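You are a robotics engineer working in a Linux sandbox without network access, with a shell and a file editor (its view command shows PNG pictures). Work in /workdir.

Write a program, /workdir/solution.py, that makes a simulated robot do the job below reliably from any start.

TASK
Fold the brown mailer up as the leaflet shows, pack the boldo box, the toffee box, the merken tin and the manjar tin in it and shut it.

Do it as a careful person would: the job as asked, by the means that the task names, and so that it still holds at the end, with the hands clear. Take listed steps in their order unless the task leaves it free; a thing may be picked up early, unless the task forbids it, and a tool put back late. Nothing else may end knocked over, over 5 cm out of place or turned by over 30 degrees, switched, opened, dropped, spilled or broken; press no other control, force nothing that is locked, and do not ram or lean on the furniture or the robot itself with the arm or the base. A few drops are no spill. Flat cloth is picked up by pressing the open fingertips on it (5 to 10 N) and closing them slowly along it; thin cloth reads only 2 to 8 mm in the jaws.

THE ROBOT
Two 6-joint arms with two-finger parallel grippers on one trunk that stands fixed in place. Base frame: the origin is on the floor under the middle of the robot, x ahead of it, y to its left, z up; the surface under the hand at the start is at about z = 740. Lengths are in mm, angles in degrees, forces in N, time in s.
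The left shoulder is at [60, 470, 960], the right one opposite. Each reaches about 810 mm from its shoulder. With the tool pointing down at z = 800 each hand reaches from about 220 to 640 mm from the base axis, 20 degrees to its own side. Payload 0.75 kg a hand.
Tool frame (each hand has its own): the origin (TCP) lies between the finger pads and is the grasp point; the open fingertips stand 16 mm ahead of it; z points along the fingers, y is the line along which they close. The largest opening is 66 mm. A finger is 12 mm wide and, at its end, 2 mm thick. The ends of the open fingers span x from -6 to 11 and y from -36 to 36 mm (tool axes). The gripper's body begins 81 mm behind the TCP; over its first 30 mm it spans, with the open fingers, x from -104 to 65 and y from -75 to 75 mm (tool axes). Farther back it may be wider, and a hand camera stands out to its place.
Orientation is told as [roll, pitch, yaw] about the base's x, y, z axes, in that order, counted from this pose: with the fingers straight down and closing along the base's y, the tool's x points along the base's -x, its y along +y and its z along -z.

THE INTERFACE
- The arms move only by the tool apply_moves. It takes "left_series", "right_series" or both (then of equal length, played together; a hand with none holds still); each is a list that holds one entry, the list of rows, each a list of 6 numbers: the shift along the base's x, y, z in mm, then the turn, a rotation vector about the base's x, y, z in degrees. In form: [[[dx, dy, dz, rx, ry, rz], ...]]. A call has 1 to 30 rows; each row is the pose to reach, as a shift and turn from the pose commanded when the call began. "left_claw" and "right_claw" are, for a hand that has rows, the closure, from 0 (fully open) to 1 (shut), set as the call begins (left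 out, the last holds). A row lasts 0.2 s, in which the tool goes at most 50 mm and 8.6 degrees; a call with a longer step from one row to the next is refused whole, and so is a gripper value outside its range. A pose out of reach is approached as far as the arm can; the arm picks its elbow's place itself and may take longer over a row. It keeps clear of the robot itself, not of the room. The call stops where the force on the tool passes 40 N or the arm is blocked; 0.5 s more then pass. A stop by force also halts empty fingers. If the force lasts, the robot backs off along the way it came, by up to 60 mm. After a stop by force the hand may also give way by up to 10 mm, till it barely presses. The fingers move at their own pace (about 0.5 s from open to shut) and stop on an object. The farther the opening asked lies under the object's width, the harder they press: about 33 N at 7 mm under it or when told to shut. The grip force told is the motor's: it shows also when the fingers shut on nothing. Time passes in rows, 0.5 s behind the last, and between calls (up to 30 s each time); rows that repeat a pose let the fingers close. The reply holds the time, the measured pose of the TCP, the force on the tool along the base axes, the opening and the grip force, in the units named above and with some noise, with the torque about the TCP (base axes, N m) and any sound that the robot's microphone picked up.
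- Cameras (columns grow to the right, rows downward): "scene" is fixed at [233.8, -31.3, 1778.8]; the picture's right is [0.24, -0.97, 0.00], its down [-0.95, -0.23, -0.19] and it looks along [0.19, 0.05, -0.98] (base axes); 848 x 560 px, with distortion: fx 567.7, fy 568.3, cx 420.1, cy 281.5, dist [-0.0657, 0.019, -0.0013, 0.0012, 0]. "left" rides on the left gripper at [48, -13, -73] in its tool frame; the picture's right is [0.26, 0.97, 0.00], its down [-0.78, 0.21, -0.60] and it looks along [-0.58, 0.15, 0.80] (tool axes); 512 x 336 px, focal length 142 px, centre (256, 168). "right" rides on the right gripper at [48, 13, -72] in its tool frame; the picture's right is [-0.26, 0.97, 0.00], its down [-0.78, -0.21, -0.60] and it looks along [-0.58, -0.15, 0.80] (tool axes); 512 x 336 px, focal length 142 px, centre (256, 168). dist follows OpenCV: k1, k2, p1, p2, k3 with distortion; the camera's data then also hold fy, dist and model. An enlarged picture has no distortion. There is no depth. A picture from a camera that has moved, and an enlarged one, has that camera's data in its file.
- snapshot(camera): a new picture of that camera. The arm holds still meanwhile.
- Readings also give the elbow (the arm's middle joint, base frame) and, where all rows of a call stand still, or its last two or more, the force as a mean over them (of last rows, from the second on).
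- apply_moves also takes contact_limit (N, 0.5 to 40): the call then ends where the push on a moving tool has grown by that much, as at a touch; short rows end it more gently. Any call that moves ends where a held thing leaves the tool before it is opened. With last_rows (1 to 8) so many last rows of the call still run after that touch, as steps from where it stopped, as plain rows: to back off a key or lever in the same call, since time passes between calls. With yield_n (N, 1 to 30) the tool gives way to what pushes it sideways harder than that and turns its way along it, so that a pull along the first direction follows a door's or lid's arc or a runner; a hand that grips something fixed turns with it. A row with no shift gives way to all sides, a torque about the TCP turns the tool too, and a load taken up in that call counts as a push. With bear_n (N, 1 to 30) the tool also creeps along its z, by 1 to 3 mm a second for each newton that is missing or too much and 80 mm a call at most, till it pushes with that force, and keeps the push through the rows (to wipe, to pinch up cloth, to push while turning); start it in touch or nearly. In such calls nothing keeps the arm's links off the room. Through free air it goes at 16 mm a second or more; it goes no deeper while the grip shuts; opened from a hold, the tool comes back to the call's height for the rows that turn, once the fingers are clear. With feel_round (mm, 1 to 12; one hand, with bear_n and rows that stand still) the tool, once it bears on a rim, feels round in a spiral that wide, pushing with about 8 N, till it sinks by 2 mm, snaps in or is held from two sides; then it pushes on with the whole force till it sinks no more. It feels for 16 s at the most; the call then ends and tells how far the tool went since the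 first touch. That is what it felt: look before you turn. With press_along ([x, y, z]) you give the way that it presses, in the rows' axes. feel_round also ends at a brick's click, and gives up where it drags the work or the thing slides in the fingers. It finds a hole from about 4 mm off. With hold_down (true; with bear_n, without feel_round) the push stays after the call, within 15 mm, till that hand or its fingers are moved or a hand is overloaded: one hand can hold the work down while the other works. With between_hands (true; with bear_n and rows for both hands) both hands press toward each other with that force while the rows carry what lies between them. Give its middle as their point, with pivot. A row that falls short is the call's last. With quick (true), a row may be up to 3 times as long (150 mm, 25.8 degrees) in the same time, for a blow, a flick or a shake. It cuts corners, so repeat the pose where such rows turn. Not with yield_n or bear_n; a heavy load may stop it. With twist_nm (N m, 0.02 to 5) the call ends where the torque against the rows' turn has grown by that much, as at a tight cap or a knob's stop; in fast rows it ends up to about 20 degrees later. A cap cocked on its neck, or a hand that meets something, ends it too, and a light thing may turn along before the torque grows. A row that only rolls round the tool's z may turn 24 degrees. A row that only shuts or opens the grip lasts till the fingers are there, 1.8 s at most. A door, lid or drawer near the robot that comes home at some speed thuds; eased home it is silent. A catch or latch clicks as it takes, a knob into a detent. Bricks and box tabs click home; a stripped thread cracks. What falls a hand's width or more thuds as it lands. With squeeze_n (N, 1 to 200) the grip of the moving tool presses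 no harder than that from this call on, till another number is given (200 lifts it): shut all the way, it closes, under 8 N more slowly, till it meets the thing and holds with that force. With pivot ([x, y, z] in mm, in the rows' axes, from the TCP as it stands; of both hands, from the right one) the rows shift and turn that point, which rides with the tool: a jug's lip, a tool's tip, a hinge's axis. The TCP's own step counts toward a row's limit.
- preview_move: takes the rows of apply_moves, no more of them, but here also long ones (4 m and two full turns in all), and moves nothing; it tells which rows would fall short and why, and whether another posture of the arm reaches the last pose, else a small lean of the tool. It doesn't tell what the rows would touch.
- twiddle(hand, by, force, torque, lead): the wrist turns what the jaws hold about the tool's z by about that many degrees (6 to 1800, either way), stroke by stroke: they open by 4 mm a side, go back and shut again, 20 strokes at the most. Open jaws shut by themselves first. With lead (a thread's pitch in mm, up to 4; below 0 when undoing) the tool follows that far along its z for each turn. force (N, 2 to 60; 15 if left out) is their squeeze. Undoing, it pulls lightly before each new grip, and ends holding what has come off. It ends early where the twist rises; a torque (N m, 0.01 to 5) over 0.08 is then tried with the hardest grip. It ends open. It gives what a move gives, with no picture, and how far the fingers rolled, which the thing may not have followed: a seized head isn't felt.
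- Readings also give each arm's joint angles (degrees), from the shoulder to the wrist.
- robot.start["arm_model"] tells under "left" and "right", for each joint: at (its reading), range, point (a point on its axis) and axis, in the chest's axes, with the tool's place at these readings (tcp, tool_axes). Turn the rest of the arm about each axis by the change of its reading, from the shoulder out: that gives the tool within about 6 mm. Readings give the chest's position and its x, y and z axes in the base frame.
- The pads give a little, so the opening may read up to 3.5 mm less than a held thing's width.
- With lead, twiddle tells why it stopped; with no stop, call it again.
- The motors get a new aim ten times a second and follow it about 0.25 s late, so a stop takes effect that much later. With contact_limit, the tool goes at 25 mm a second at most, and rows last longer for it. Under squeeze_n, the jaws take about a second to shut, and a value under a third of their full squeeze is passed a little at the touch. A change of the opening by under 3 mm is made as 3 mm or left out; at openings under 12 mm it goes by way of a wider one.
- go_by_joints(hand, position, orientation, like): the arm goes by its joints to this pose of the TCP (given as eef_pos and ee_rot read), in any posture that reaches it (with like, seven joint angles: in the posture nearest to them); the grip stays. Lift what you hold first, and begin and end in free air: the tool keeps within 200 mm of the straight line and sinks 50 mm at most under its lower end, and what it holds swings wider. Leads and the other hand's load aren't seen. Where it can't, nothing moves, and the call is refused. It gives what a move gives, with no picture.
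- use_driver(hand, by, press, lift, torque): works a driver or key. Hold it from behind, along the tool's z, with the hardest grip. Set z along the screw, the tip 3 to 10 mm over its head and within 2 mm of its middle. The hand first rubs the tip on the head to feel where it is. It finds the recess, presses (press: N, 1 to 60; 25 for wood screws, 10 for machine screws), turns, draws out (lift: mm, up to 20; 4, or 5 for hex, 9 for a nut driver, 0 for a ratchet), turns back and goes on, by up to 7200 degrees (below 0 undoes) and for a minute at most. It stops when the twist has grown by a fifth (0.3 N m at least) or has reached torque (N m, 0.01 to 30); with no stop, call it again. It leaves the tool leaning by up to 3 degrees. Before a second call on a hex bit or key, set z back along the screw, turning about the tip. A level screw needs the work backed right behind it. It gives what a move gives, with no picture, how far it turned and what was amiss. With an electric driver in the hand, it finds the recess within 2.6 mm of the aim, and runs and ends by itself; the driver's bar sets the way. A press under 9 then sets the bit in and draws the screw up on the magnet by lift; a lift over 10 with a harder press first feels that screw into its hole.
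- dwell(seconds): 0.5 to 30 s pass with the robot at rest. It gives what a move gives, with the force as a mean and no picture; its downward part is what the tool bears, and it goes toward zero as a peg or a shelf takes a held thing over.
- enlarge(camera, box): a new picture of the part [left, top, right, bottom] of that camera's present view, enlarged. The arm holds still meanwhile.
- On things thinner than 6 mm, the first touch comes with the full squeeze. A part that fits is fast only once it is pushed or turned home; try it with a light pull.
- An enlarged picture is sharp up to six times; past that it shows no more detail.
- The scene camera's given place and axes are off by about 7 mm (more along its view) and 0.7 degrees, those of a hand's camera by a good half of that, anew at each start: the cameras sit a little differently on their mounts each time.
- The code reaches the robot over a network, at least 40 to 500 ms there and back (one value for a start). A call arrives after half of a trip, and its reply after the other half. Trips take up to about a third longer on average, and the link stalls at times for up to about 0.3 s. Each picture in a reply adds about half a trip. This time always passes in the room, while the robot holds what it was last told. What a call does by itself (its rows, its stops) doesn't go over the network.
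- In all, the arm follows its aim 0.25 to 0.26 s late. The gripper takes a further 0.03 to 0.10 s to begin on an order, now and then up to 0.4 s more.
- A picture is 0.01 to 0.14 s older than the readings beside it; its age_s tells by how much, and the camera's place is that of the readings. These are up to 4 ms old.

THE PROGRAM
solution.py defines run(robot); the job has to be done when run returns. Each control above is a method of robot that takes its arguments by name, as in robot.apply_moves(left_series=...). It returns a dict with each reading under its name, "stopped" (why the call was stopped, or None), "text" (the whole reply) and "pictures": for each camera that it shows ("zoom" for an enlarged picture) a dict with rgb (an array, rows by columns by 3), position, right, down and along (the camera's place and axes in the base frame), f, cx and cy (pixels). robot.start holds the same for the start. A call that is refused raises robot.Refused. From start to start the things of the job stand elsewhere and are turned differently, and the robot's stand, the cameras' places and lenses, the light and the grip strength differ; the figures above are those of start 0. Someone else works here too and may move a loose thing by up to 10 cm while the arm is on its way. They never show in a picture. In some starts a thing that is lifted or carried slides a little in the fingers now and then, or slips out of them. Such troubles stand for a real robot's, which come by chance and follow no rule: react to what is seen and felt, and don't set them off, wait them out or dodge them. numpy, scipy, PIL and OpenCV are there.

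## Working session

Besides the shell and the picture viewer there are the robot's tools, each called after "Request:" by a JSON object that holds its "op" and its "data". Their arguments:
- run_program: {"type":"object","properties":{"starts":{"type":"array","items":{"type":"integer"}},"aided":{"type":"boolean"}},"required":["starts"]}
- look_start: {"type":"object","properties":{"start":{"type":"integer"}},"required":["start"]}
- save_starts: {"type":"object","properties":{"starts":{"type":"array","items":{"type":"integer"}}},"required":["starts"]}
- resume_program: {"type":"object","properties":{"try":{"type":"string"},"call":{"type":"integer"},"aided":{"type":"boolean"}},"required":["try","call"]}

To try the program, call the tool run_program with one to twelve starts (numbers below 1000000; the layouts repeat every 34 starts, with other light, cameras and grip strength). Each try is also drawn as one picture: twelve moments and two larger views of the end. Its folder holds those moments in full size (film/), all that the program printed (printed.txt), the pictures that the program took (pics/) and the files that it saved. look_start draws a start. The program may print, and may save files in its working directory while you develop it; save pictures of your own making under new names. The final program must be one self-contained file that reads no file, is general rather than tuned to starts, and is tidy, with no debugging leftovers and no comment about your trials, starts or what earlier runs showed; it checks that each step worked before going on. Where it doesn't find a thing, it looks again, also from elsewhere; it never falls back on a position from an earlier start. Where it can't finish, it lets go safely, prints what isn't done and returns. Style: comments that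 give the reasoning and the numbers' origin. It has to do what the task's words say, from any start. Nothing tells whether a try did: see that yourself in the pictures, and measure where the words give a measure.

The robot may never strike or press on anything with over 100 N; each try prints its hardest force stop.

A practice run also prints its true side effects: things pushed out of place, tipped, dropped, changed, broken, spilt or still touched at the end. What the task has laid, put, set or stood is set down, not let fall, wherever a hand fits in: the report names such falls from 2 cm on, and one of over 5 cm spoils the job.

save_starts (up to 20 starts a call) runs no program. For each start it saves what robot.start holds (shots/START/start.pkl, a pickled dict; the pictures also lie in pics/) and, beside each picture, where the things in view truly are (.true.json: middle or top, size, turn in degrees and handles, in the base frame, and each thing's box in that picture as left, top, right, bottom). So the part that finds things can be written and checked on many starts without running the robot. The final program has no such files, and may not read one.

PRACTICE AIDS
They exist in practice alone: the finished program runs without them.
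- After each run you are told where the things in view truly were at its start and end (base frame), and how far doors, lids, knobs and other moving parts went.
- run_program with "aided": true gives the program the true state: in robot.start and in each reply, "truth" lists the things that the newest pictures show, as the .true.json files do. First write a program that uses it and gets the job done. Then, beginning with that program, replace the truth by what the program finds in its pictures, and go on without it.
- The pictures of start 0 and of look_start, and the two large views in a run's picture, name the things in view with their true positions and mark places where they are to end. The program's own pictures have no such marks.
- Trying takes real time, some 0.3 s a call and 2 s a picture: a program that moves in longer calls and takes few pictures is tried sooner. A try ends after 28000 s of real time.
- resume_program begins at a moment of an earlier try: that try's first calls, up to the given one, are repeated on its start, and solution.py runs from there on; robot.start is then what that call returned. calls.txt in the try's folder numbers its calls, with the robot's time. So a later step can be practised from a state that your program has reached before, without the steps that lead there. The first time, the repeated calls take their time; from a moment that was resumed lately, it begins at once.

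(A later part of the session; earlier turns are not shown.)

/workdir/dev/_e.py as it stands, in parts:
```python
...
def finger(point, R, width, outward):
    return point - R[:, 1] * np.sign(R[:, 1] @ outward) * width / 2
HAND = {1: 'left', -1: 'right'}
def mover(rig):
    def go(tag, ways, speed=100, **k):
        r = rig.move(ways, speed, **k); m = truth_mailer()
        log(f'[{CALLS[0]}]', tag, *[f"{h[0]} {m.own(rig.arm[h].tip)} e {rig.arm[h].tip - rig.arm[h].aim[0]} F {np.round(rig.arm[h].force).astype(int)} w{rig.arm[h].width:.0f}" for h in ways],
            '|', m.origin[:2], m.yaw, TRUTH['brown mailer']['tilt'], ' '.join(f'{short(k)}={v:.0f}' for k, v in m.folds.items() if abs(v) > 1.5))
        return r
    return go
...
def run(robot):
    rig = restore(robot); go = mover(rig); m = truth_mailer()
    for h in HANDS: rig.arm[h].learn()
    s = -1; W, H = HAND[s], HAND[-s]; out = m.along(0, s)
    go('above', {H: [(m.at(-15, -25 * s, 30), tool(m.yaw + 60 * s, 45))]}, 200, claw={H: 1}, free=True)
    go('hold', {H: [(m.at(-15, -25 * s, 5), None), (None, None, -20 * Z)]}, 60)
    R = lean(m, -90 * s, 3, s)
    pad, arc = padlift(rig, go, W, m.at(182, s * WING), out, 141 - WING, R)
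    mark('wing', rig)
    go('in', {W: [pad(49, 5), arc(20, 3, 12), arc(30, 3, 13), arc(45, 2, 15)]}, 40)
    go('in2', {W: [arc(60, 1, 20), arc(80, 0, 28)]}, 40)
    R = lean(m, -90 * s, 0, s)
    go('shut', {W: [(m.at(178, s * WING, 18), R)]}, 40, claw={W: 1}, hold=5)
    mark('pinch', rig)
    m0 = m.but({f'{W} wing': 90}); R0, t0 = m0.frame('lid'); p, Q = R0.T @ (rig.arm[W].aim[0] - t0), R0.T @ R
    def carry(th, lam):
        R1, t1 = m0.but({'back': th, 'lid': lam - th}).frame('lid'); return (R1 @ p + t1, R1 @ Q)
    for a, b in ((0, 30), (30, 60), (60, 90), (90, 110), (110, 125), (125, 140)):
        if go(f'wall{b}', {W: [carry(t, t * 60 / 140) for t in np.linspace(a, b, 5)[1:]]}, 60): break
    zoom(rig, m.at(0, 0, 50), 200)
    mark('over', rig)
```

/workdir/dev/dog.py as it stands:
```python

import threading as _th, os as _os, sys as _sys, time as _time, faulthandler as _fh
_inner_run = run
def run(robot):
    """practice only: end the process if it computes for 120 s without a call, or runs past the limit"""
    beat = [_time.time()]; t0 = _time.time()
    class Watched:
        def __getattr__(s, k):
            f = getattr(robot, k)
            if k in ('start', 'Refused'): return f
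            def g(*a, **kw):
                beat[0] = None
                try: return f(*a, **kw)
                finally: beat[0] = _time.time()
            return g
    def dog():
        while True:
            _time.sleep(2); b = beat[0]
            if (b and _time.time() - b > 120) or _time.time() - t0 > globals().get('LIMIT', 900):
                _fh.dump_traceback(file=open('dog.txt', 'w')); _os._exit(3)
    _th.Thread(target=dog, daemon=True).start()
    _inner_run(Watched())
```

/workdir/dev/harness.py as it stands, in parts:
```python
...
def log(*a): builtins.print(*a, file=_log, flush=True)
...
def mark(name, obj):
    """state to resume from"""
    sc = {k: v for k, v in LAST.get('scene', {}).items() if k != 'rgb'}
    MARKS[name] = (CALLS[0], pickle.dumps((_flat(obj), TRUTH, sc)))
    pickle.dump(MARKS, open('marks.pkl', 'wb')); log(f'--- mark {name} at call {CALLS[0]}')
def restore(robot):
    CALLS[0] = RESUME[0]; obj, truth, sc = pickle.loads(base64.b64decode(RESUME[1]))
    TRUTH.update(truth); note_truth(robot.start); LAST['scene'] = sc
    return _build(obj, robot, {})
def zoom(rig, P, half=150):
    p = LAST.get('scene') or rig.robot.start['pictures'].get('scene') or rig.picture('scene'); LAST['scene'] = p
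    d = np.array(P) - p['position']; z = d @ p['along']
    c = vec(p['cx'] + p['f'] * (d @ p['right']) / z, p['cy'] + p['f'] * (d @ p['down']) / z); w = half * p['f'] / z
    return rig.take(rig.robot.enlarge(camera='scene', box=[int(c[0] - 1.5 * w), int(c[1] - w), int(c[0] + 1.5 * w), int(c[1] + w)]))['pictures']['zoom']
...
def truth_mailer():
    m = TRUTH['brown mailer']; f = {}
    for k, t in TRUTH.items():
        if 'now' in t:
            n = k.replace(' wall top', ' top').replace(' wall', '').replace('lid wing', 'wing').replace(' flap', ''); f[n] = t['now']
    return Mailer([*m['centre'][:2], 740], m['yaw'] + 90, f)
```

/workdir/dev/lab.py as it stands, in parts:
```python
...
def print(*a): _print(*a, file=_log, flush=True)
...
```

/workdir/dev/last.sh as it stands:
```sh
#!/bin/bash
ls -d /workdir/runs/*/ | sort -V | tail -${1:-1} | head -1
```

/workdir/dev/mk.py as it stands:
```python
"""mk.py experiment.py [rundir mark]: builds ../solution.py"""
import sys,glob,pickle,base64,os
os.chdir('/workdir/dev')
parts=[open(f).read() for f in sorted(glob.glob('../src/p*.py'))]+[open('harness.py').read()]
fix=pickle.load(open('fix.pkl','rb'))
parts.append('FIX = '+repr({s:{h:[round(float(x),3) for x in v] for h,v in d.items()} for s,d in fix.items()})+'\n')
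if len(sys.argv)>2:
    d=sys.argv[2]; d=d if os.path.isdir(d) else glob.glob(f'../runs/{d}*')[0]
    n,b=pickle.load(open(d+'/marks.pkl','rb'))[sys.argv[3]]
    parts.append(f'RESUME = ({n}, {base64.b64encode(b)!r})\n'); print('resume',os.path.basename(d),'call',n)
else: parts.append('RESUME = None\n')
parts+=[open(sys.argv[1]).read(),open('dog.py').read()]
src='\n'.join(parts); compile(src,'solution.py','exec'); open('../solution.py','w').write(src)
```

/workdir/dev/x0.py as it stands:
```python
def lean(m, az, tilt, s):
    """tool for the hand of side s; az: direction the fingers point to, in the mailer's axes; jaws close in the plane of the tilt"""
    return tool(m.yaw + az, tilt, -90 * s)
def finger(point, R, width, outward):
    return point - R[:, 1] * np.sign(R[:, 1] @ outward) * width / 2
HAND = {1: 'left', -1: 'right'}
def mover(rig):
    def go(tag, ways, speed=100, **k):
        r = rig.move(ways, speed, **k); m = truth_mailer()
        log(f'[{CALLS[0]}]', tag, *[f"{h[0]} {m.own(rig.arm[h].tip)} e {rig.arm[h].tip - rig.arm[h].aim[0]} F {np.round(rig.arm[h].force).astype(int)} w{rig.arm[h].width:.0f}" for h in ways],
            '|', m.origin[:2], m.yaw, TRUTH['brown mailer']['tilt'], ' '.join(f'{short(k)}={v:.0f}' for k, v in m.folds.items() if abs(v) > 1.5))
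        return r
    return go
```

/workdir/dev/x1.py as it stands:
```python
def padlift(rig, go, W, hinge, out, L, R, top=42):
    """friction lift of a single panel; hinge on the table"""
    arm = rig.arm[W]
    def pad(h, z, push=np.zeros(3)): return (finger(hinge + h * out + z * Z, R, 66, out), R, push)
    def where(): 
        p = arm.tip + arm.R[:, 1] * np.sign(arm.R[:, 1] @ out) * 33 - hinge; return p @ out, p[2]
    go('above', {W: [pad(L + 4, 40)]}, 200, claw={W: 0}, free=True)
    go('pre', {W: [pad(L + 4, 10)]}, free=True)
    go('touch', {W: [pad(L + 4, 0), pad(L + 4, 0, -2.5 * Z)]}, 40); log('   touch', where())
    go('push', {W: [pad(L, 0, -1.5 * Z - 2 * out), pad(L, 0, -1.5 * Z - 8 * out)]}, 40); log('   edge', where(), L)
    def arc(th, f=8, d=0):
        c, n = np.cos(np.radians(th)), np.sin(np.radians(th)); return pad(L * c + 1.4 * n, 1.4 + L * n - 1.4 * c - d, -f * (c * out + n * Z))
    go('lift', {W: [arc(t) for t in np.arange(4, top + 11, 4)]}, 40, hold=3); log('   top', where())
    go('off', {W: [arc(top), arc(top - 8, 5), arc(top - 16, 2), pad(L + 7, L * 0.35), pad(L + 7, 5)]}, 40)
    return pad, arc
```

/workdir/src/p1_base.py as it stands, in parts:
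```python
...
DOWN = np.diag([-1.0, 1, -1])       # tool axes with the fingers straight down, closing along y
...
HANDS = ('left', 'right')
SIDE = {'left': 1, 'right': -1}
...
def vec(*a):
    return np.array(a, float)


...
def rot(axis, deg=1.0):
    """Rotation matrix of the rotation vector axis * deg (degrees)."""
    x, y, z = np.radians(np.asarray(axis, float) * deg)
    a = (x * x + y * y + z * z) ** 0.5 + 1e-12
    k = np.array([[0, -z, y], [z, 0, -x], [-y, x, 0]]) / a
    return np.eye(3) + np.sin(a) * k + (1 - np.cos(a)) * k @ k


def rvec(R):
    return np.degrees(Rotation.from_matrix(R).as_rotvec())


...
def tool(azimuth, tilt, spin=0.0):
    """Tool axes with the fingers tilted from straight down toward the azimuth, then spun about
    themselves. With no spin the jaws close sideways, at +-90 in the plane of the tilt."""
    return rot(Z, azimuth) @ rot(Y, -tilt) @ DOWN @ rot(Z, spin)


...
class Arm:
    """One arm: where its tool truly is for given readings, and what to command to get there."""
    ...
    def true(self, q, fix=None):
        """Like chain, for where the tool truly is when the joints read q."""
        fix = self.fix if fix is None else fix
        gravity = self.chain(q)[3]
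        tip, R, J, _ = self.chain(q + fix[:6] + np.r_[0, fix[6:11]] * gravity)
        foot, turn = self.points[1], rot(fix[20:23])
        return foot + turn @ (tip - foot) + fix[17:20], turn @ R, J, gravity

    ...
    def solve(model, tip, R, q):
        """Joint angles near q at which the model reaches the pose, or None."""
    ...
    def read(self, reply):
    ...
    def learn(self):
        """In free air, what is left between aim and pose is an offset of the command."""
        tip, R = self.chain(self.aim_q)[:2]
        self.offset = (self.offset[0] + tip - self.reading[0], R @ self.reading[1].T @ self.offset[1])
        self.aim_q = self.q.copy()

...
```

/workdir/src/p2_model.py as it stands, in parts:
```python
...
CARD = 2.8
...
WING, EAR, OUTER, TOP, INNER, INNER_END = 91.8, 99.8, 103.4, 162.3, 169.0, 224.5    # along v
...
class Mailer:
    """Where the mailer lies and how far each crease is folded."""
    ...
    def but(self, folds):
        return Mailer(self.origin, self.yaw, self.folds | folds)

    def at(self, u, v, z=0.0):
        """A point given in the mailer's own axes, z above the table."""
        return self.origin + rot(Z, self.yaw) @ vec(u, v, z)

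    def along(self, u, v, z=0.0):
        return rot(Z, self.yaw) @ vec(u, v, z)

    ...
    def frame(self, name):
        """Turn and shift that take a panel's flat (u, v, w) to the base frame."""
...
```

```bash
cd /workdir; cat $(dev/last.sh)/log.txt
```

```text
Traceback (most recent call last):
  File "solution.py", line 425, in run
    try: f(Logged(robot))
         ~^^^^^^^^^^^^^^^
  File "solution.py", line 473, in run
    go('above', {H: [(m.at(-15, -25 * s, 30), tool(m.yaw + 60 * s, 45))]}, 200, claw={H: 1}, free=True)
    ~~^^^^^^^^^^^^^^^^^^^^^^^^^^^^^^^^^^^^^^^^^^^^^^^^^^^^^^^^^^^^^^^^^^^^^^^^^^^^^^^^^^^^^^^^^^^^^^^^^
  File "solution.py", line 447, in go
    r = rig.move(ways, speed, **k); m = truth_mailer()
  File "solution.py", line 237, in move
    rows = self.plan(ways, speed)
  File "solution.py", line 228, in plan
    raise Failed(f'the {h} hand cannot reach {np.round(pose[0])}')
<run_path>.Failed: the left hand cannot reach [301.  58. 786.]
```

```bash
cd /workdir/dev; cat > off.py <<'E'
import pickle, glob, numpy as np
exec(''.join(open(f).read() for f in sorted(glob.glob('/workdir/src/p*.py'))))
exec(open('/workdir/dev/x0.py').read())
np.set_printoptions(precision=1, suppress=True, linewidth=200)
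def start(n): return pickle.load(open(f'/workdir/shots/{n}/start.pkl','rb'))
def track(arm, poses, q=None, n=12):
    """joints along straight legs; returns list of q or None"""
    q = arm.q if q is None else q; out=[]
    p0,R0 = arm.true(q)[:2]
    for p1,R1 in poses:
        w = rvec(R1@R0.T)
        for k in range(1,n+1):
            q2 = arm.solve(arm.true, p0+(p1-p0)*k/n, rot(w,k/n)@R0, q)
            if q2 is None: out.append(None); return out
            q=q2
        out.append(q); p0,R0=p1,R1
    return out
E
cat > _t.py <<'E'
from off import *
s=start(20); L=Arm('left',s); Rr=Arm('right',s)
print(L.range, L.points, L.axes)
for az in (-30,-45,-60,-75,-90,-120):
  for t in (20,30,45):
    print(az,t,track(L,[(vec(300,30,800),DOWN),(vec(300,30,745),tool(az,t))])[-1], track(L,[(vec(300,30,800),DOWN),(vec(300,30,745),tool(az,t,-90))])[-1])
m=Mailer([313,2,740],0,{'right wing':90}); R0,t0=m.frame('lid'); p,Q=R0.T@(m.at(178,-WING,18)-t0),R0.T@DOWN
def carry(th,lam):
    R1,t1=m.but({'back':th,'lid':lam-th}).frame('lid'); return (R1@p+t1,R1@Q)
ps=[carry(t,t*60/140) for t in range(0,141,20)]
for P,q in zip(ps,track(Rr,ps)): print(P[0],q)
E
timeout 100 python3 _t.py
```

```text
[[-175.  175.]
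 [-104.   70.]
 [   2.  178.]
 [-175.  175.]
 [-105.  126.]
 [-175.  175.]] [[  60.1  469.9  911.9]
 [  60.1  469.9  959.9]
 [ 156.2  343.9 1221.5]
 [ 277.2  185.2 1208.6]
 [ 337.7  105.8 1202.1]
 [ 336.6  107.2 1097.4]] [[ 0.   0.  -1. ]
 [ 0.8  0.6  0. ]
 [ 0.8  0.6  0. ]
 [-0.6  0.8  0.1]
 [ 0.8  0.6  0. ]
 [ 0.  -0.   1. ]]
-30 20 [ 66.2  37.6  96.9 -23.4  30.6  54.9] [ 66.1  37.2  97.8 -23.8  30.  145.3]
-30 30 [ 69.   36.3 104.  -52.2  23.4  84.8] [ 68.9  36.1 104.9 -53.5  23.  176.1]
-30 45 [  73.3   38.   111.7 -101.1   29.6  136.3] [  73.2   38.   112.4 -102.5   29.7  227.8]
-45 20 [ 64.1  36.5  99.2 -15.1  25.4  31.6] [ 63.8  36.2 100.1 -15.2  24.8 121.6]
-45 30 [ 65.7  34.8 107.5 -49.7  13.4  66.9] [ 65.4  34.6 108.3 -51.5  12.8 158.6]
-45 45 [  68.2   36.   116.8 -133.4   22.5  152.5] [  68.    36.1  117.4 -135.1   22.9  244. ]
-60 20 [ 61.6  36.  100.1  -1.4  23.2   2.8] [ 61.3  35.8 100.8  -1.   22.7  92.1]
-60 30 [ 61.8  34.1 108.9  -7.9   6.5   9.3] [ 61.4  34.1 109.4  -6.4   5.9  97.5]
-60 45 [  62.    35.3  118.8 -175.8   19.6  177.4] [ 61.6  35.4 119.2 183.1  20.2 -91.9]
-75 20 [ 59.2  36.3  99.5  12.9  24.7 -26.7] [ 58.7  36.2 100.   13.5  24.5  62.3]
-75 30 [ 57.8  34.6 107.9  47.   11.6 -61.4] [ 57.4  34.6 108.3  49.1  11.6  26.1]
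-75 45 [  55.7   35.8  117.5  140.7   21.7 -156.7] [ 55.2  36.  117.6 140.4  22.1 -66.9]
-90 20 [ 56.9  37.3  97.4  22.3  29.5 -51.1] [56.5 37.4 97.6 22.7 29.4 38. ]
-90 30 [ 54.3  36.  104.8  52.6  21.5 -82.5] [ 53.9  36.1 104.9  53.3  21.6   6.4]
-90 45 [  50.3   37.5  112.9  106.3   28.  -138.8] [ 49.9  37.8 112.7 106.1  28.4 -49. ]
-120 20 [ 53.9  41.2  89.4  26.9  43.6 -85. ] [53.5 41.5 88.9 27.  43.9  4.7]
-120 30 [  50.    41.4   93.    43.8   42.8 -102.3] [ 49.6  41.8  92.4  43.6  43.1 -12.5]
-120 45 [  44.5   44.5   95.9   65.8   48.6 -125.7] [ 44.2  45.   95.2  65.5  48.9 -35.6]
[491.  -89.8 758. ] [41.3 59.8 45.9  0.  73.4 41.2]
[484.3 -89.8 787.3] [43.9 49.8 60.1 -6.6 63.1 46.6]
[469.5 -89.8 813.6] [ 47.5  41.4  72.4 -15.5  54.6  55.2]
[448.1 -89.8 834.5] [ 52.   34.5  83.2 -27.3  48.3  67.9]
[422.1 -89.8 848.4] [ 57.5  29.5  92.7 -42.   45.2  84.6]
[393.9 -89.8 854.2] [ 63.6  27.  100.5 -57.6  46.2 103.2]
[366.1 -89.8 851.7] [ 69.9  27.4 106.4 -70.8  51.  120.5]
[341.3 -89.8 841.8] [ 75.9  30.9 109.9 -80.2  58.4 134.8]
```

```bash
cd /workdir/dev; sed -i 's/m.at(-15, -25 \* s, 30), tool(m.yaw + 60 \* s, 45))/m.at(-28, -10 * s, 30), tool(m.yaw + 90 * s, 42))/; s/m.at(-15, -25 \* s, 5)/m.at(-28, -10 * s, 5)/; s/t \* 60 \/ 140/t * 45 \/ 140/' e6.py; cat x0.py x1.py e6.py > _e.py; python3 mk.py _e.py 011 park
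```

```text
resume 011_start20 call 2
```

Request:
{"op": "resume_program", "data": {"try": "011_start20", "call": 2, "aided": true}}

```text
start 20: the program ran to its end; ended at 37 s after 18 calls; force stops 1, the hardest at 40 N; side effects: none; picture: runs/022_start20/film.png
truly, at the start (base frame, mm): brown mailer middle [313.0, 2.0, 741.0], turned -90.0 degrees; boldo box middle [413.0, 261.0, 755.0], turned -174.0 degrees; brown mailer inside top [317.0, 2.0, 743.0], turned -90.0 degrees; toffee box middle [558.0, 157.0, 751.0], turned 59.0 degrees; merken tin middle [308.0, -301.0, 755.0], turned -153.0 degrees; manjar tin middle [527.0, -396.0, 755.0], turned -165.0 degrees; brown mailer left outer wall middle [312.0, 135.0, 741.0], turned to -0.0 degrees (shut 90.0, open 0.0); brown mailer left back ear middle [397.0, 128.0, 741.0], turned to 0.0 degrees (shut 90.0, open 0.0); brown mailer left wall top middle [312.0, 168.0, 741.0], turned to 0.0 degrees (shut 90.0, open 0.0); brown mailer left inner wall middle [311.0, 200.0, 741.0], turned to 0.0 degrees (shut 90.0, open 0.0); brown mailer left front ear middle [227.0, 127.0, 741.0], turned to -0.0 degrees (shut 90.0, open 0.0); brown mailer back wall middle [399.0, 3.0, 741.0], turned to -0.0 degrees (shut 90.0, open 0.0); brown mailer front wall middle [227.0, 2.0, 741.0], turned to 0.0 degrees (shut 90.0, open 0.0); brown mailer left lid wing middle [483.0, 117.0, 741.0], turned to 0.0 degrees (shut 90.0, open 0.0); brown mailer right inner wall middle [314.0, -196.0, 741.0], turned to 0.0 degrees (shut 90.0, open 0.0); brown mailer right wall top middle [314.0, -164.0, 741.0], turned to 0.0 degrees (shut 90.0, open 0.0)
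truly, at the end (base frame, mm): brown mailer middle [315.0, 2.0, 741.0], turned -88.0 degrees; boldo box middle [413.0, 261.0, 755.0], turned -174.0 degrees; brown mailer inside top [319.0, 2.0, 743.0], turned -88.0 degrees; toffee box middle [558.0, 157.0, 751.0], turned 59.0 degrees; merken tin middle [308.0, -301.0, 755.0], turned -153.0 degrees; manjar tin middle [527.0, -396.0, 755.0], turned -165.0 degrees; brown mailer front wall middle [229.0, 0.0, 742.0], turned to 0.2 degrees (shut 90.0, open 0.0); brown mailer back wall middle [401.0, 5.0, 742.0], turned to 0.0 degrees (shut 90.0, open 0.0); brown mailer left outer wall middle [311.0, 135.0, 742.0], turned to 0.1 degrees (shut 90.0, open 0.0); brown mailer left front ear middle [226.0, 125.0, 742.0], turned to 0.0 degrees (shut 90.0, open 0.0); brown mailer right outer wall middle [318.0, -131.0, 742.0], turned to 0.1 degrees (shut 90.0, open 0.0); brown mailer right back ear middle [403.0, -120.0, 742.0], turned to 0.0 degrees (shut 90.0, open 0.0); brown mailer right wall top middle [319.0, -164.0, 742.0], turned to -0.0 degrees (shut 90.0, open 0.0); brown mailer left wall top middle [310.0, 168.0, 742.0], turned to -0.0 degrees (shut 90.0, open 0.0); brown mailer right front ear middle [234.0, -125.0, 742.0], turned to 0.0 degrees (shut 90.0, open 0.0); brown mailer left back ear middle [396.0, 129.0, 742.0], turned to 0.0 degrees (shut 90.0, open 0.0)
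truly, parts that move: brown mailer left outer wall turns from 90 (shut) to 0 (open) degrees: -0 at the start, -0 to 0.1 on the way, 0.1 at the end; brown mailer left back ear turns from 90 (shut) to 0 (open) degrees: 0 at the start, 0 to 0 on the way, 0 at the end; brown mailer left wall top turns from 90 (shut) to 0 (open) degrees: 0 at the start, 0 to 0 on the way, -0 at the end; brown mailer left inner wall turns from 90 (shut) to 0 (open) degrees: 0 at the start, 0 to 0 on the way, -0 at the end; brown mailer left front ear turns from 90 (shut) to 0 (open) degrees: -0 at the start, -0 to -0 on the way, 0 at the end; brown mailer back wall turns from 90 (shut) to 0 (open) degrees: -0 at the start, -0 to -0 on the way, 0 at the end; brown mailer front wall turns from 90 (shut) to 0 (open) degrees: 0 at the start, 0 to 0.2 on the way, 0.2 at the end; brown mailer left lid wing turns from 90 (shut) to 0 (open) degrees: 0 at the start, 0 to 0 on the way, 0 at the end
```

```bash
cd /workdir; cat $(dev/last.sh)/log.txt
```

```text
[3] above l [-26.5  12.2  30.8] e [1.5 2.2 0.8] F [-4  7  5] w0 | [313.   2.] 0.0 0 
[4] hold l [-28.8   9.5   7.1] e [-0.8 -1.5  2.1] F [-7  8 27] w0 | [313.   1.] 0.0 0 
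[5] above r [ 177.1 -112.7   40. ] e [-4.9 -1.7 -1.7] F [-15 -11   2] w66 | [313.   1.] 0.0 0 
[6] pre r [ 183.  -111.8   11.6] e [ 1.  -0.8 -0.1] F [-2 -2  4] w66 | [313.   1.] 0.0 0 
[7] touch r [ 182.4 -111.     1.2] e [ 0.4  0.1 -0.6] F [-2 -2  7] w66 | [313.   1.] 0.0 0 
   touch (np.float64(53.14789557782355), np.float64(-0.5550880817729649))
   ![8] stops so far: 1, the hardest at 40 N / stopped in row 3 (left hand): the force on the tool passed its limit at 40 N (the readings are from after the stop); the commanded pose is now the measured one
[8] push r [ 180.8 -109.5    7.8] e [0. 0. 0.] F [-4 -3  1] w66 | [315.   2.] 2.0 0 
   edge (np.float64(44.23272357045279), np.float64(5.530961958252533)) 49.2
   ![9] stops so far: 1, the hardest at 40 N
[9] lift r [170.1 -82.   39. ] e [-7.1 14.2 -2. ] F [-19 -17   2] w66 | [315.   2.] 2.0 0 
   top (np.float64(17.175800536477098), np.float64(37.2380398594629))
   ![10] stops so far: 1, the hardest at 40 N
[10] off r [ 180.6 -118.5   11.1] e [4.6 2.9 4.4] F [3 3 4] w66 | [315.   2.] 2.0 0 
--- mark wing at call 10
   ![11] stops so far: 1, the hardest at 40 N
[11] in r [179.6 -95.   24.4] e [2.8 6.  2.5] F [-19 -15   2] w66 | [315.   2.] 2.0 0 
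   ![12] stops so far: 1, the hardest at 40 N
[12] in2 r [182.9 -72.7  26.6] e [5.4 2.5 3.3] F [-21 -19   2] w66 | [315.   2.] 2.0 0 
   ![13] stops so far: 1, the hardest at 40 N
[13] shut r [179.  -97.2  21.1] e [6.3 0.9 3.1] F [23 20 -6] w0 | [315.   2.] 2.0 0 
--- mark pinch at call 13
   ![14] stops so far: 1, the hardest at 40 N
[14] wall30 r [166.6 -95.1  60.6] e [5.4 2.6 2.9] F [18 18 -6] w0 | [315.   2.] 2.0 0 
   ![15] stops so far: 1, the hardest at 40 N
[15] wall60 r [139.6 -93.5  91.6] e [5.2 3.3 2.9] F [14 15 -4] w0 | [315.   2.] 2.0 0 
   ![16] stops so far: 1, the hardest at 40 N
[16] wall90 r [103.  -93.1 108.6] e [4.9 2.3 3.5] F [10 14 -4] w0 | [315.   2.] 2.0 0 
   ![17] stops so far: 1, the hardest at 40 N
[17] wall110 r [ 78.3 -91.2 109.4] e [5.6 3.4 2.9] F [ 7 13 -5] w0 | [315.   2.] 2.0 0 
   ![18] stops so far: 1, the hardest at 40 N
[18] wall125 r [ 60.5 -92.3 105.2] e [5.9 1.7 2.5] F [ 6 12 -7] w0 | [315.   2.] 2.0 0 
   ![19] stops so far: 1, the hardest at 40 N
[19] wall140 r [ 44.3 -91.8 100.1] e [5.6 1.6 4.8] F [2 3 4] w0 | [315.   2.] 2.0 0 
--- mark over at call 20
```

```bash
cd /workdir/dev; cat > x1.py <<'E'
def low(R, width=0):
    return 8 * abs(R[2, 0]) + (width / 2 + 2) * abs(R[2, 1])
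def hold(go, m, H, u, v, R, force=15):
    go('above', {H: [(m.at(u, v, 30), R)]}, 200, claw={H: 1}, free=True)
    go('hold', {H: [(m.at(u, v, CARD + low(R)), None), (None, None, -force * Z)]}, 60)
class Flap:
    def __init__(s, hinge, out, L, R): s.hinge, s.out, s.L, s.R = hinge, out, L, R
    def pad(s, h, z, push=np.zeros(3)):
        return (finger(s.hinge + h * s.out + (z + 8 * abs(s.R[2, 0])) * Z, s.R, 66, s.out), s.R, push)
    def arc(s, th, f=8, d=0):
        c, n = np.cos(np.radians(th)), np.sin(np.radians(th))
        return s.pad(s.L * c + 1.4 * n, 1.4 + s.L * n - 1.4 * c - d, -f * (c * s.out + n * Z))
    def where(s, arm):
        p = arm.tip + arm.R[:, 1] * np.sign(arm.R[:, 1] @ s.out) * 33 - s.hinge; return round(p @ s.out - s.L, 1), round(p[2] - 8 * abs(s.R[2, 0]), 1)
def padlift(rig, go, flaps, top=42, F=8):
    def each(f): return {h: f(k) for h, k in flaps.items()}
    def where(): log('   at', *[k.where(rig.arm[h]) for h, k in flaps.items()])
    go('above', each(lambda k: [k.pad(k.L + 4, 40)]), 200, claw=each(lambda k: 0), free=list(flaps))
    go('pre', each(lambda k: [k.pad(k.L + 4, 10)]), free=list(flaps))
    go('touch', each(lambda k: [k.pad(k.L + 4, 0), k.pad(k.L + 4, 0, -2.5 * Z)]), 40); where()
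    go('push', each(lambda k: [k.pad(k.L, 0, -1.5 * Z - 2 * k.out), k.pad(k.L, 0, -1.5 * Z - F * k.out)]), 40); where()
    go('lift', each(lambda k: [k.arc(t, F) for t in np.arange(4, top + 11, 4)]), 40, hold=3); where()
    go('off', each(lambda k: [k.arc(top, F), k.arc(top - 8, 5), k.arc(top - 16, 2), k.pad(k.L + 7, k.L * 0.35), k.pad(k.L + 7, 5)]), 40)
E
cat > e6.py <<'E'
LIMIT = 700
@guarded
def run(robot):
    rig = restore(robot); go = mover(rig); m = truth_mailer()
    for h in HANDS: rig.arm[h].learn()
    fl = {h: Flap(m.at(182, s * WING), m.along(0, s), 141 - WING, rot(m.along(-s, 0), 3) @ tool(m.yaw, 18)) for h, s in SIDE.items()}
    padlift(rig, go, fl)
    mark('wing', rig)
    s = -1; W, H = HAND[s], HAND[-s]; k = fl[W]; m = truth_mailer()
    go('up', {H: [fl[H].pad(60, 100)]}, 150)
    R = tool(m.yaw + 90 * s, 48)
    go('over', {H: [(m.at(-15, -45 * s, 100), R)]}, 200)
    hold(go, m, H, -15, -45 * s, R)
    k = Flap(m.at(178, s * WING), m.along(0, s), 141 - WING, tool(m.yaw, 5))
    go('in', {W: [k.pad(56, 5), k.pad(49, 5), k.arc(20, 2, 12), k.arc(30, 2, 13), k.arc(45, 1, 15)]}, 40)
    go('in2', {W: [k.arc(60, 0, 20), k.arc(75, 0, 28)]}, 40)
    R = k.R
    go('shut', {W: [(m.at(178, s * WING, 18), R)]}, 40, claw={W: 1}, hold=5)
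    mark('pinch', rig)
    m0 = m.but({f'{W} wing': 90}); R0, t0 = m0.frame('lid'); p, Q = R0.T @ (rig.arm[W].aim[0] - t0), R0.T @ R
    def carry(th, lam):
        R1, t1 = m0.but({'back': th, 'lid': lam - th}).frame('lid'); return (R1 @ p + t1, R1 @ Q)
    for a, b in ((0, 30), (30, 60), (60, 90), (90, 110), (110, 125), (125, 140)):
        if go(f'wall{b}', {W: [carry(t, t * 50 / 140) for t in np.linspace(a, b, 5)[1:]]}, 60): break
    zoom(rig, m.at(0, 0, 50), 200)
    mark('over', rig)
E
cat x0.py x1.py e6.py > _e.py; python3 mk.py _e.py 011 park
```

```text
resume 011_start20 call 2
```

Request:
{"op": "resume_program", "data": {"try": "011_start20", "call": 2, "aided": true}}

```text
start 20: the program ran to its end; ended at 40 s after 20 calls; force stops 0; side effects: parcel is still touched; picture: runs/023_start20/film.png
truly, at the start (base frame, mm): brown mailer middle [313.0, 2.0, 741.0], turned -90.0 degrees; boldo box middle [413.0, 261.0, 755.0], turned -174.0 degrees; brown mailer inside top [317.0, 2.0, 743.0], turned -90.0 degrees; toffee box middle [558.0, 157.0, 751.0], turned 59.0 degrees; merken tin middle [308.0, -301.0, 755.0], turned -153.0 degrees; manjar tin middle [527.0, -396.0, 755.0], turned -165.0 degrees; brown mailer left outer wall middle [312.0, 135.0, 741.0], turned to -0.0 degrees (shut 90.0, open 0.0); brown mailer left back ear middle [397.0, 128.0, 741.0], turned to 0.0 degrees (shut 90.0, open 0.0); brown mailer left wall top middle [312.0, 168.0, 741.0], turned to 0.0 degrees (shut 90.0, open 0.0); brown mailer left inner wall middle [311.0, 200.0, 741.0], turned to 0.0 degrees (shut 90.0, open 0.0); brown mailer left front ear middle [227.0, 127.0, 741.0], turned to -0.0 degrees (shut 90.0, open 0.0); brown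 mailer back wall middle [399.0, 3.0, 741.0], turned to -0.0 degrees (shut 90.0, open 0.0); brown mailer front wall middle [227.0, 2.0, 741.0], turned to 0.0 degrees (shut 90.0, open 0.0); brown mailer left lid wing middle [483.0, 117.0, 741.0], turned to 0.0 degrees (shut 90.0, open 0.0); brown mailer right inner wall middle [314.0, -196.0, 741.0], turned to 0.0 degrees (shut 90.0, open 0.0); brown mailer right wall top middle [314.0, -164.0, 741.0], turned to 0.0 degrees (shut 90.0, open 0.0)
truly, at the end (base frame, mm): brown mailer middle [315.0, -4.0, 741.0], turned -89.0 degrees; boldo box middle [413.0, 261.0, 755.0], turned -174.0 degrees; brown mailer inside top [319.0, -4.0, 743.0], turned -89.0 degrees; toffee box middle [558.0, 157.0, 751.0], turned 59.0 degrees; merken tin middle [308.0, -301.0, 755.0], turned -153.0 degrees; manjar tin middle [527.0, -396.0, 755.0], turned -165.0 degrees; brown mailer left outer wall middle [312.0, 129.0, 742.0], turned to 0.0 degrees (shut 90.0, open 0.0); brown mailer front wall middle [229.0, -5.0, 742.0], turned to 0.0 degrees (shut 90.0, open 0.0); brown mailer left front ear middle [228.0, 119.0, 742.0], turned to 0.0 degrees (shut 90.0, open 0.0); brown mailer left wall top middle [311.0, 162.0, 742.0], turned to -0.0 degrees (shut 90.0, open 0.0); brown mailer right outer wall middle [318.0, -137.0, 742.0], turned to 0.5 degrees (shut 90.0, open 0.0); brown mailer back wall middle [401.0, -2.0, 741.0], turned to -0.0 degrees (shut 90.0, open 0.0); brown mailer left back ear middle [397.0, 123.0, 741.0], turned to 0.0 degrees (shut 90.0, open 0.0); brown mailer right back ear middle [402.0, -127.0, 742.0], turned to 1.2 degrees (shut 90.0, open 0.0); brown mailer right wall top middle [318.0, -169.0, 742.0], turned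 to 0.2 degrees (shut 90.0, open 0.0); brown mailer left inner wall middle [311.0, 195.0, 742.0], turned to -0.0 degrees (shut 90.0, open 0.0)
truly, parts that move: brown mailer left outer wall turns from 90 (shut) to 0 (open) degrees: -0 at the start, -0 to -0 on the way, 0 at the end; brown mailer left back ear turns from 90 (shut) to 0 (open) degrees: 0 at the start, 0 to 0 on the way, 0 at the end; brown mailer left wall top turns from 90 (shut) to 0 (open) degrees: 0 at the start, 0 to 0 on the way, -0 at the end; brown mailer left inner wall turns from 90 (shut) to 0 (open) degrees: 0 at the start, 0 to 0 on the way, -0 at the end; brown mailer left front ear turns from 90 (shut) to 0 (open) degrees: -0 at the start, -0 to -0 on the way, 0 at the end; brown mailer back wall turns from 90 (shut) to 0 (open) degrees: -0 at the start, -0 to 0.1 on the way, -0 at the end; brown mailer front wall turns from 90 (shut) to 0 (open) degrees: 0 at the start, 0 to 0 on the way, 0 at the end; brown mailer left lid wing turns from 90 (shut) to 0 (open) degrees: 0 at the start, 0 to 3.6 on the way, 3.6 at the end
```

```bash
cd /workdir; cat $(dev/last.sh)/log.txt
```

```text
[3] above l [183.1 113.7  44.2] e [ 1.1  1.7 -0. ] F [-10  10   2] w66 r [ 178.4 -114.1   43.4] e [-3.6 -2.  -0.8] F [-11 -11   2] w66 | [313.   2.] 0.0 0 
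[4] pre l [182.3 111.6  14.4] e [ 0.3 -0.4  0.2] F [ 0 -1  5] w66 r [ 181.2 -113.7   12.1] e [-0.8 -1.7 -2.1] F [-4 -4  4] w66 | [313.   2.] 0.0 0 
[5] touch l [181.5 111.7   4.1] e [-0.5 -0.4 -0.1] F [ 2 -2  6] w66 r [ 182.8 -111.2    3.8] e [ 0.8  0.8 -0.4] F [2 3 6] w66 | [313.   2.] 0.0 0 
   at (np.float64(3.6), np.float64(-0.1)) (np.float64(3.2), np.float64(-0.6))
[6] push l [182.7 108.8   7.2] e [2.7 0.7 3. ] F [-5 13 -3] w66 r [ 182.4 -107.3    6.7] e [2.4 0.7 2.5] F [ -3 -11  -4] w66 | [315.   2.] 0.0 0 Lwing=3
   at (np.float64(0.7), np.float64(2.7)) (np.float64(-0.7), np.float64(2.2))
[7] lift l [167.8  78.6  36.9] e [-14.6 -14.7  -6.6] F [-11  10   3] w66 r [168.2 -72.   39.5] e [-11.6  15.2  -4. ] F [-13 -13   2] w66 | [314.  -4.] 1.0 0 Lwing=4 Rwing=7
   at (np.float64(-32.5), np.float64(32.5)) (np.float64(-33.0), np.float64(35.0))
[8] off l [180.8 119.4   6.2] e [-2.3  1.5 -3. ] F [-4  4  3] w66 r [ 180.9 -110.2    9.2] e [1.8 2.1 0. ] F [-1 -1  5] w66 | [314.  -4.] 1.0 0 Lwing=4 Rwing=7
--- mark wing at call 8
[9] up l [181.4 120.1 102.4] e [-1.7 -1.6 -1.8] F [ 1 -1 -7] w66 | [314.  -4.] 1.0 0 Lwing=4 Rwing=7
[10] over l [-15.4  44.7  97.3] e [-0.4 -0.4 -2.7] F [1 0 4] w66 | [314.  -4.] 1.0 0 Lwing=4 Rwing=7
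[11] above l [-15.3  44.2  27.9] e [-0.3 -0.8 -2.1] F [-6  4  5] w0 | [314.  -4.] 1.0 0 Lwing=4 Rwing=7
[12] hold l [-17.7  46.8   8. ] e [-2.7  1.7 -0.7] F [-2  2 16] w0 | [314.  -4.] 1.0 0 Lwing=4 Rwing=7
[13] in r [178.6 -91.8  22.1] e [1.6 2.8 1.2] F [-17 -14   3] w66 | [315.  -4.] 1.0 0 Lwing=4 Rwing=8
[14] in2 r [180.3 -70.3  21.9] e [3.3 2.6 0.6] F [-19 -17   2] w66 | [315.  -4.] 1.0 0 Lwing=4 Rwing=8
[15] shut r [179.5 -90.   18.3] e [2.4 1.8 0.3] F [16 13 -6] w0 | [315.  -4.] 1.0 0 Lwing=4 Rwing=8
--- mark pinch at call 15
[16] wall30 r [167.8 -88.3  59.6] e [2.7 3.5 0.9] F [15 15 -5] w0 | [315.  -4.] 1.0 0 Lwing=4 Rwing=8
[17] wall60 r [139.9 -87.2  91.7] e [2.6 4.6 1. ] F [12 14 -5] w0 | [315.  -4.] 1.0 0 Lwing=4 Rwing=8
[18] wall90 r [102.6 -88.5 108.4] e [2.8 3.3 0.8] F [ 8 14 -6] w0 | [315.  -4.] 1.0 0 Lwing=4 Rwing=8
[19] wall110 r [ 75.5 -88.9 110.4] e [2.  3.  1.3] F [ 6 12 -6] w0 | [315.  -4.] 1.0 0 Lwing=4 Rwing=8
[20] wall125 r [ 57.7 -89.7 107.2] e [3.  2.2 1.8] F [2 1 4] w0 | [315.  -4.] 1.0 0 Lwing=4 Rwing=8
[21] wall140 r [ 41.5 -89.9 100.5] e [3.5 2.  2.7] F [2 2 5] w0 | [315.  -4.] 1.0 0 Lwing=4 Rwing=8
--- mark over at call 22
```

```bash
cd /workdir/dev; python3 - <<'E'
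s=open('x1.py').read()
a=s.index("    go('touch', each"); 
s=s[:a]+'''    go('touch', each(lambda k: [k.pad(k.L + 3, 0), k.pad(k.L + 3, 0, -5 * Z)]), 40); where()
    go('push', each(lambda k: [k.pad(k.L, 0, -6 * Z - 5 * k.out), k.pad(k.L, 0, -6 * Z - F * k.out)]), 40); where()
    if STEP:
        for t in (0, 4, 8, 14, 20, 30, 40, top + 8): go(f'lift{t}', each(lambda k: [k.arc(t, F)]), 40); where()
    else: go('lift', each(lambda k: [k.arc(t, F) for t in np.arange(0, top + 11, 4)]), 40, hold=3); where()
    go('off', each(lambda k: [k.arc(top, F), k.arc(top - 8, 5), k.arc(top - 16, 2), k.pad(k.L + 7, k.L * 0.35), k.pad(k.L + 7, 5)]), 40)
STEP = False
'''
s=s.replace("return round(p @ s.out - s.L, 1), round(p[2] - 8 * abs(s.R[2, 0]), 1)","h, z = p @ s.out, p[2] - 8 * abs(s.R[2, 0]); return f'(r {np.hypot(h, z - 1.4) - s.L:.1f} z {z:.1f} a {np.degrees(np.arctan2(z, h)):.0f})'").replace('k.L + 4','k.L + 3')
open('x1.py','w').write(s)
E
cat > e7.py <<'E'
LIMIT = 700
STEP = True
@guarded
def run(robot):
    rig = restore(robot); go = mover(rig); m = truth_mailer()
    for h in HANDS: rig.arm[h].learn()
    fl = {h: Flap(m.at(182, s * WING), m.along(0, s), 141 - WING, rot(m.along(-s, 0), 3) @ tool(m.yaw, 15)) for h, s in SIDE.items()}
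    padlift(rig, go, fl, F=13)
    mark('wing', rig)
E
cat x0.py x1.py e7.py > _e.py; python3 mk.py _e.py 011 park
```

```text
resume 011_start20 call 2
```

Request:
{"op": "resume_program", "data": {"try": "011_start20", "call": 2, "aided": true}}

```text
start 20: the program ran to its end; ended at 21 s after 13 calls; force stops 0; side effects: none; picture: runs/024_start20/film.png
truly, at the start (base frame, mm): brown mailer middle [313.0, 2.0, 741.0], turned -90.0 degrees; boldo box middle [413.0, 261.0, 755.0], turned -174.0 degrees; brown mailer inside top [317.0, 2.0, 743.0], turned -90.0 degrees; toffee box middle [558.0, 157.0, 751.0], turned 59.0 degrees; merken tin middle [308.0, -301.0, 755.0], turned -153.0 degrees; manjar tin middle [527.0, -396.0, 755.0], turned -165.0 degrees; brown mailer left outer wall middle [312.0, 135.0, 741.0], turned to -0.0 degrees (shut 90.0, open 0.0); brown mailer left back ear middle [397.0, 128.0, 741.0], turned to 0.0 degrees (shut 90.0, open 0.0); brown mailer left wall top middle [312.0, 168.0, 741.0], turned to 0.0 degrees (shut 90.0, open 0.0); brown mailer left inner wall middle [311.0, 200.0, 741.0], turned to 0.0 degrees (shut 90.0, open 0.0); brown mailer left front ear middle [227.0, 127.0, 741.0], turned to -0.0 degrees (shut 90.0, open 0.0); brown mailer back wall middle [399.0, 3.0, 741.0], turned to -0.0 degrees (shut 90.0, open 0.0); brown mailer front wall middle [227.0, 2.0, 741.0], turned to 0.0 degrees (shut 90.0, open 0.0); brown mailer left lid wing middle [483.0, 117.0, 741.0], turned to 0.0 degrees (shut 90.0, open 0.0); brown mailer right inner wall middle [314.0, -196.0, 741.0], turned to 0.0 degrees (shut 90.0, open 0.0); brown mailer right wall top middle [314.0, -164.0, 741.0], turned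 to 0.0 degrees (shut 90.0, open 0.0)
truly, at the end (base frame, mm): brown mailer middle [314.0, 0.0, 742.0], turned -89.0 degrees; boldo box middle [413.0, 261.0, 755.0], turned -174.0 degrees; brown mailer inside top [318.0, 0.0, 743.0], turned -89.0 degrees; toffee box middle [558.0, 157.0, 751.0], turned 59.0 degrees; merken tin middle [308.0, -301.0, 755.0], turned -153.0 degrees; manjar tin middle [527.0, -396.0, 755.0], turned -165.0 degrees; brown mailer left lid wing middle [484.0, 115.0, 747.0], turned to 15.3 degrees (shut 90.0, open 0.0); brown mailer right lid wing middle [487.0, -111.0, 746.0], turned to 12.5 degrees (shut 90.0, open 0.0); brown mailer right back ear middle [400.0, -124.0, 742.0], turned to 0.0 degrees (shut 90.0, open 0.0); brown mailer left back ear middle [397.0, 126.0, 742.0], turned to 0.0 degrees (shut 90.0, open 0.0); brown mailer lid middle [484.0, 2.0, 742.0], turned to 0.0 degrees (shut 90.0, open 0.0); brown mailer tuck flap middle [565.0, 3.0, 742.0], turned to 0.1 degrees (shut 90.0, open 0.0); brown mailer back wall middle [400.0, 1.0, 741.0], turned to 0.0 degrees (shut 90.0, open 0.0); brown mailer left outer wall middle [312.0, 133.0, 742.0], turned to 0.0 degrees (shut 90.0, open 0.0); brown mailer right outer wall middle [315.0, -133.0, 742.0], turned to 0.0 degrees (shut 90.0, open 0.0); brown mailer right wall top middle [316.0, -166.0, 742.0], turned to -0.0 degrees (shut 90.0, open 0.0)
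truly, parts that move: brown mailer left outer wall turns from 90 (shut) to 0 (open) degrees: -0 at the start, -0 to -0 on the way, 0 at the end; brown mailer left back ear turns from 90 (shut) to 0 (open) degrees: 0 at the start, 0 to 0 on the way, 0 at the end; brown mailer left wall top turns from 90 (shut) to 0 (open) degrees: 0 at the start, 0 to 0 on the way, 0 at the end; brown mailer left inner wall turns from 90 (shut) to 0 (open) degrees: 0 at the start, 0 to 0 on the way, 0 at the end; brown mailer left front ear turns from 90 (shut) to 0 (open) degrees: -0 at the start, -0 to -0 on the way, -0 at the end; brown mailer back wall turns from 90 (shut) to 0 (open) degrees: -0 at the start, -0 to 0.1 on the way, 0 at the end; brown mailer front wall turns from 90 (shut) to 0 (open) degrees: 0 at the start, 0 to 0 on the way, 0 at the end; brown mailer left lid wing turns from 90 (shut) to 0 (open) degrees: 0 at the start, 0 to 37.3 on the way, 15.3 at the end
```

```bash
cd /workdir; cat $(dev/last.sh)/log.txt
```

```text
[3] above l [183.  112.9  43.8] e [1.  1.8 0. ] F [-10  10   2] w66 r [ 178.6 -113.4   42.9] e [-3.4 -2.3 -0.8] F [-12 -11   2] w66 | [313.   2.] 0.0 0 
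[4] pre l [180.5 111.7  11.6] e [-1.5  0.7 -2.2] F [-5  4  4] w66 r [ 181.6 -111.5   12.5] e [-0.4 -0.5 -1.3] F [-3 -2  4] w66 | [313.   2.] 0.0 0 
[5] touch l [182.2 110.6   3.7] e [ 0.2 -0.4 -0.1] F [ 5 -4  8] w66 r [ 181.3 -111.4    2.9] e [-0.7 -0.4 -0.9] F [ 5  6 10] w66 | [313.   2.] 0.0 0 
   at (r 2.6 z -0.1 a -0) (r 3.4 z -0.8 a -1)
[6] push l [182.2 109.2   5.1] e [2.2 0.1 1.3] F [ 6  8 -3] w66 r [ 181.  -106.9    3.7] e [ 1.   0.2 -0.1] F [ -1 -13  -2] w66 | [315.   1.] 0.0 0 
   at (r 0.1 z 1.0 a 1) (r -0.2 z -0.2 a -0)
[7] lift0 l [184.1 106.5   5.2] e [3.2 0.7 1.4] F [-1 12 -5] w66 r [ 181.1 -109.4    6. ] e [4.  0.8 2.2] F [ 4 -8 -5] w66 | [316.   1.] 1.0 0 Rwing=2
   at (r 0.7 z 1.3 a 1) (r -0.8 z 2.0 a 2)
[8] lift4 l [183.6 106.9   5.2] e [ 1.7  1.1 -2. ] F [10  3 -8] w66 r [ 181.  -109.     5.9] e [ 2.9  1.2 -1.3] F [ 13   1 -10] w66 | [315.   1.] 1.0 0 Lwing=2 Rwing=3
   at (r 1.0 z 1.3 a 1) (r -1.2 z 1.9 a 2)
[9] lift8 l [183.2 107.4   5.4] e [-0.7  0.8 -5.2] F [ 2 10 -9] w66 r [ 181.  -109.     6.1] e [ 0.9 -0.  -4.5] F [ 9 -4 -9] w66 | [313.   0.] 1.0 0 Lwing=2 Rwing=3
   at (r 0.5 z 1.7 a 2) (r -0.2 z 2.3 a 3)
[10] lift14 l [183.8 106.5   9.9] e [-1.1  0.8 -5.8] F [  2  10 -10] w66 r [ 181.1 -109.2    9. ] e [-0.  -1.1 -6.7] F [ 3 -9 -9] w66 | [312.   0.] 1.0 0 Lwing=8 Rwing=7
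   at (r -0.1 z 6.1 a 7) (r 0.1 z 5.3 a 6)
[11] lift20 l [182.5 107.7  14.1] e [-0.5  1.2 -6.6] F [ 2  9 -8] w66 r [ 181.9 -106.8   11.6] e [-1.1 -2.2 -9.1] F [  0 -11  -9] w66 | [312.   1.] 0.0 0 Lwing=12 Rwing=10
   at (r -0.5 z 10.3 a 12) (r 0.2 z 8.0 a 9)
[12] lift30 l [182.5 106.1  21.8] e [-0.5  2.9 -6.8] F [ 1 10 -7] w66 r [ 182.6 -104.7   19.2] e [-0.4 -3.5 -9.4] F [  0 -11  -7] w66 | [312.   1.] 0.0 0 Lwing=22 Rwing=19
   at (r -0.0 z 18.1 a 21) (r -0.2 z 15.6 a 18)
[13] lift40 l [181.8 103.7  27.3] e [-0.2  5.3 -8.4] F [-10  18   4] w66 r [ 181.8 -103.3   22.6] e [ -0.2  -6.9 -13.2] F [-10 -18   2] w66 | [313.   1.] 0.0 0 Lwing=29 Rwing=23
   at (r 0.0 z 23.7 a 28) (r -0.4 z 19.1 a 23)
[14] lift50 l [181.9  99.7  33.4] e [-0.1  7.2 -8.6] F [-13  20   7] w66 r [ 182.7 -100.4   28.4] e [  0.7  -9.9 -13.5] F [-13 -20   4] w66 | [313.   1.] 0.0 0 Lwing=37 Rwing=31
   at (r -0.2 z 29.9 a 37) (r -0.5 z 25.1 a 30)
[15] off l [184.2 112.5   9.9] e [ 1.2 -1.4  1.1] F [1 0 5] w66 r [ 183.  -114.4    8.6] e [ 3.9  1.9 -0.1] F [-1 -1  4] w66 | [314.   0.] 1.0 0 Lwing=15 Rwing=12
--- mark wing at call 15
```

```bash
cd /workdir/dev; cat > e8.py <<'E'
LIMIT = 700
@guarded
def run(robot):
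    rig = restore(robot); go = mover(rig); m = truth_mailer()
    s = -1; W, H = HAND[s], HAND[-s]; out = m.along(0, s)
    go('up', {H: [(rig.arm[H].aim[0] + 90 * Z, None)], W: [(rig.arm[W].aim[0] + 20 * Z + 15 * out, None)]}, 150, claw={W: 1 - 40 / 66})
    R = tool(m.yaw + 90 * s, 48)
    go('over', {H: [(m.at(-15, -45 * s, 100), R)]}, 200)
    hold(go, m, H, -15, -45 * s, R)
    def pad(h, z, tilt):
        R = rot(m.along(-s, 0), tilt) @ tool(m.yaw, 8); return (finger(m.at(178, s * (WING + h), z + 8 * abs(R[2, 0])), R, 40, out), R)
    go('pre', {W: [pad(58, 12, 35)]}, 100, free=[W])
    go('pre', {W: [pad(56, 3.5, 35)]}, 50, free=[W])
    go('in', {W: [pad(24, 4, 35)]}, 50)
    go('in2', {W: [pad(20, 16, 0)]}, 50)
    go('shut', {W: [(None, None)]}, 40, claw={W: 1}, hold=5)
    mark('pinch', rig)
    R = rig.arm[W].aim[1]
    m0 = m.but({f'{W} wing': 90}); R0, t0 = m0.frame('lid'); p, Q = R0.T @ (rig.arm[W].aim[0] - t0), R0.T @ R
    def carry(th, lam):
        R1, t1 = m0.but({'back': th, 'lid': lam - th}).frame('lid'); return (R1 @ p + t1, R1 @ Q)
    for a, b in ((0, 30), (30, 60), (60, 90), (90, 110), (110, 125), (125, 140)):
        if go(f'wall{b}', {W: [carry(t, t * 50 / 140) for t in np.linspace(a, b, 5)[1:]]}, 60): break
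    zoom(rig, m.at(0, 0, 50), 200)
    mark('over', rig)
E
cat x0.py x1.py e8.py > _e.py; python3 mk.py _e.py 024 wing
```

```text
resume 024_start20 call 15
```

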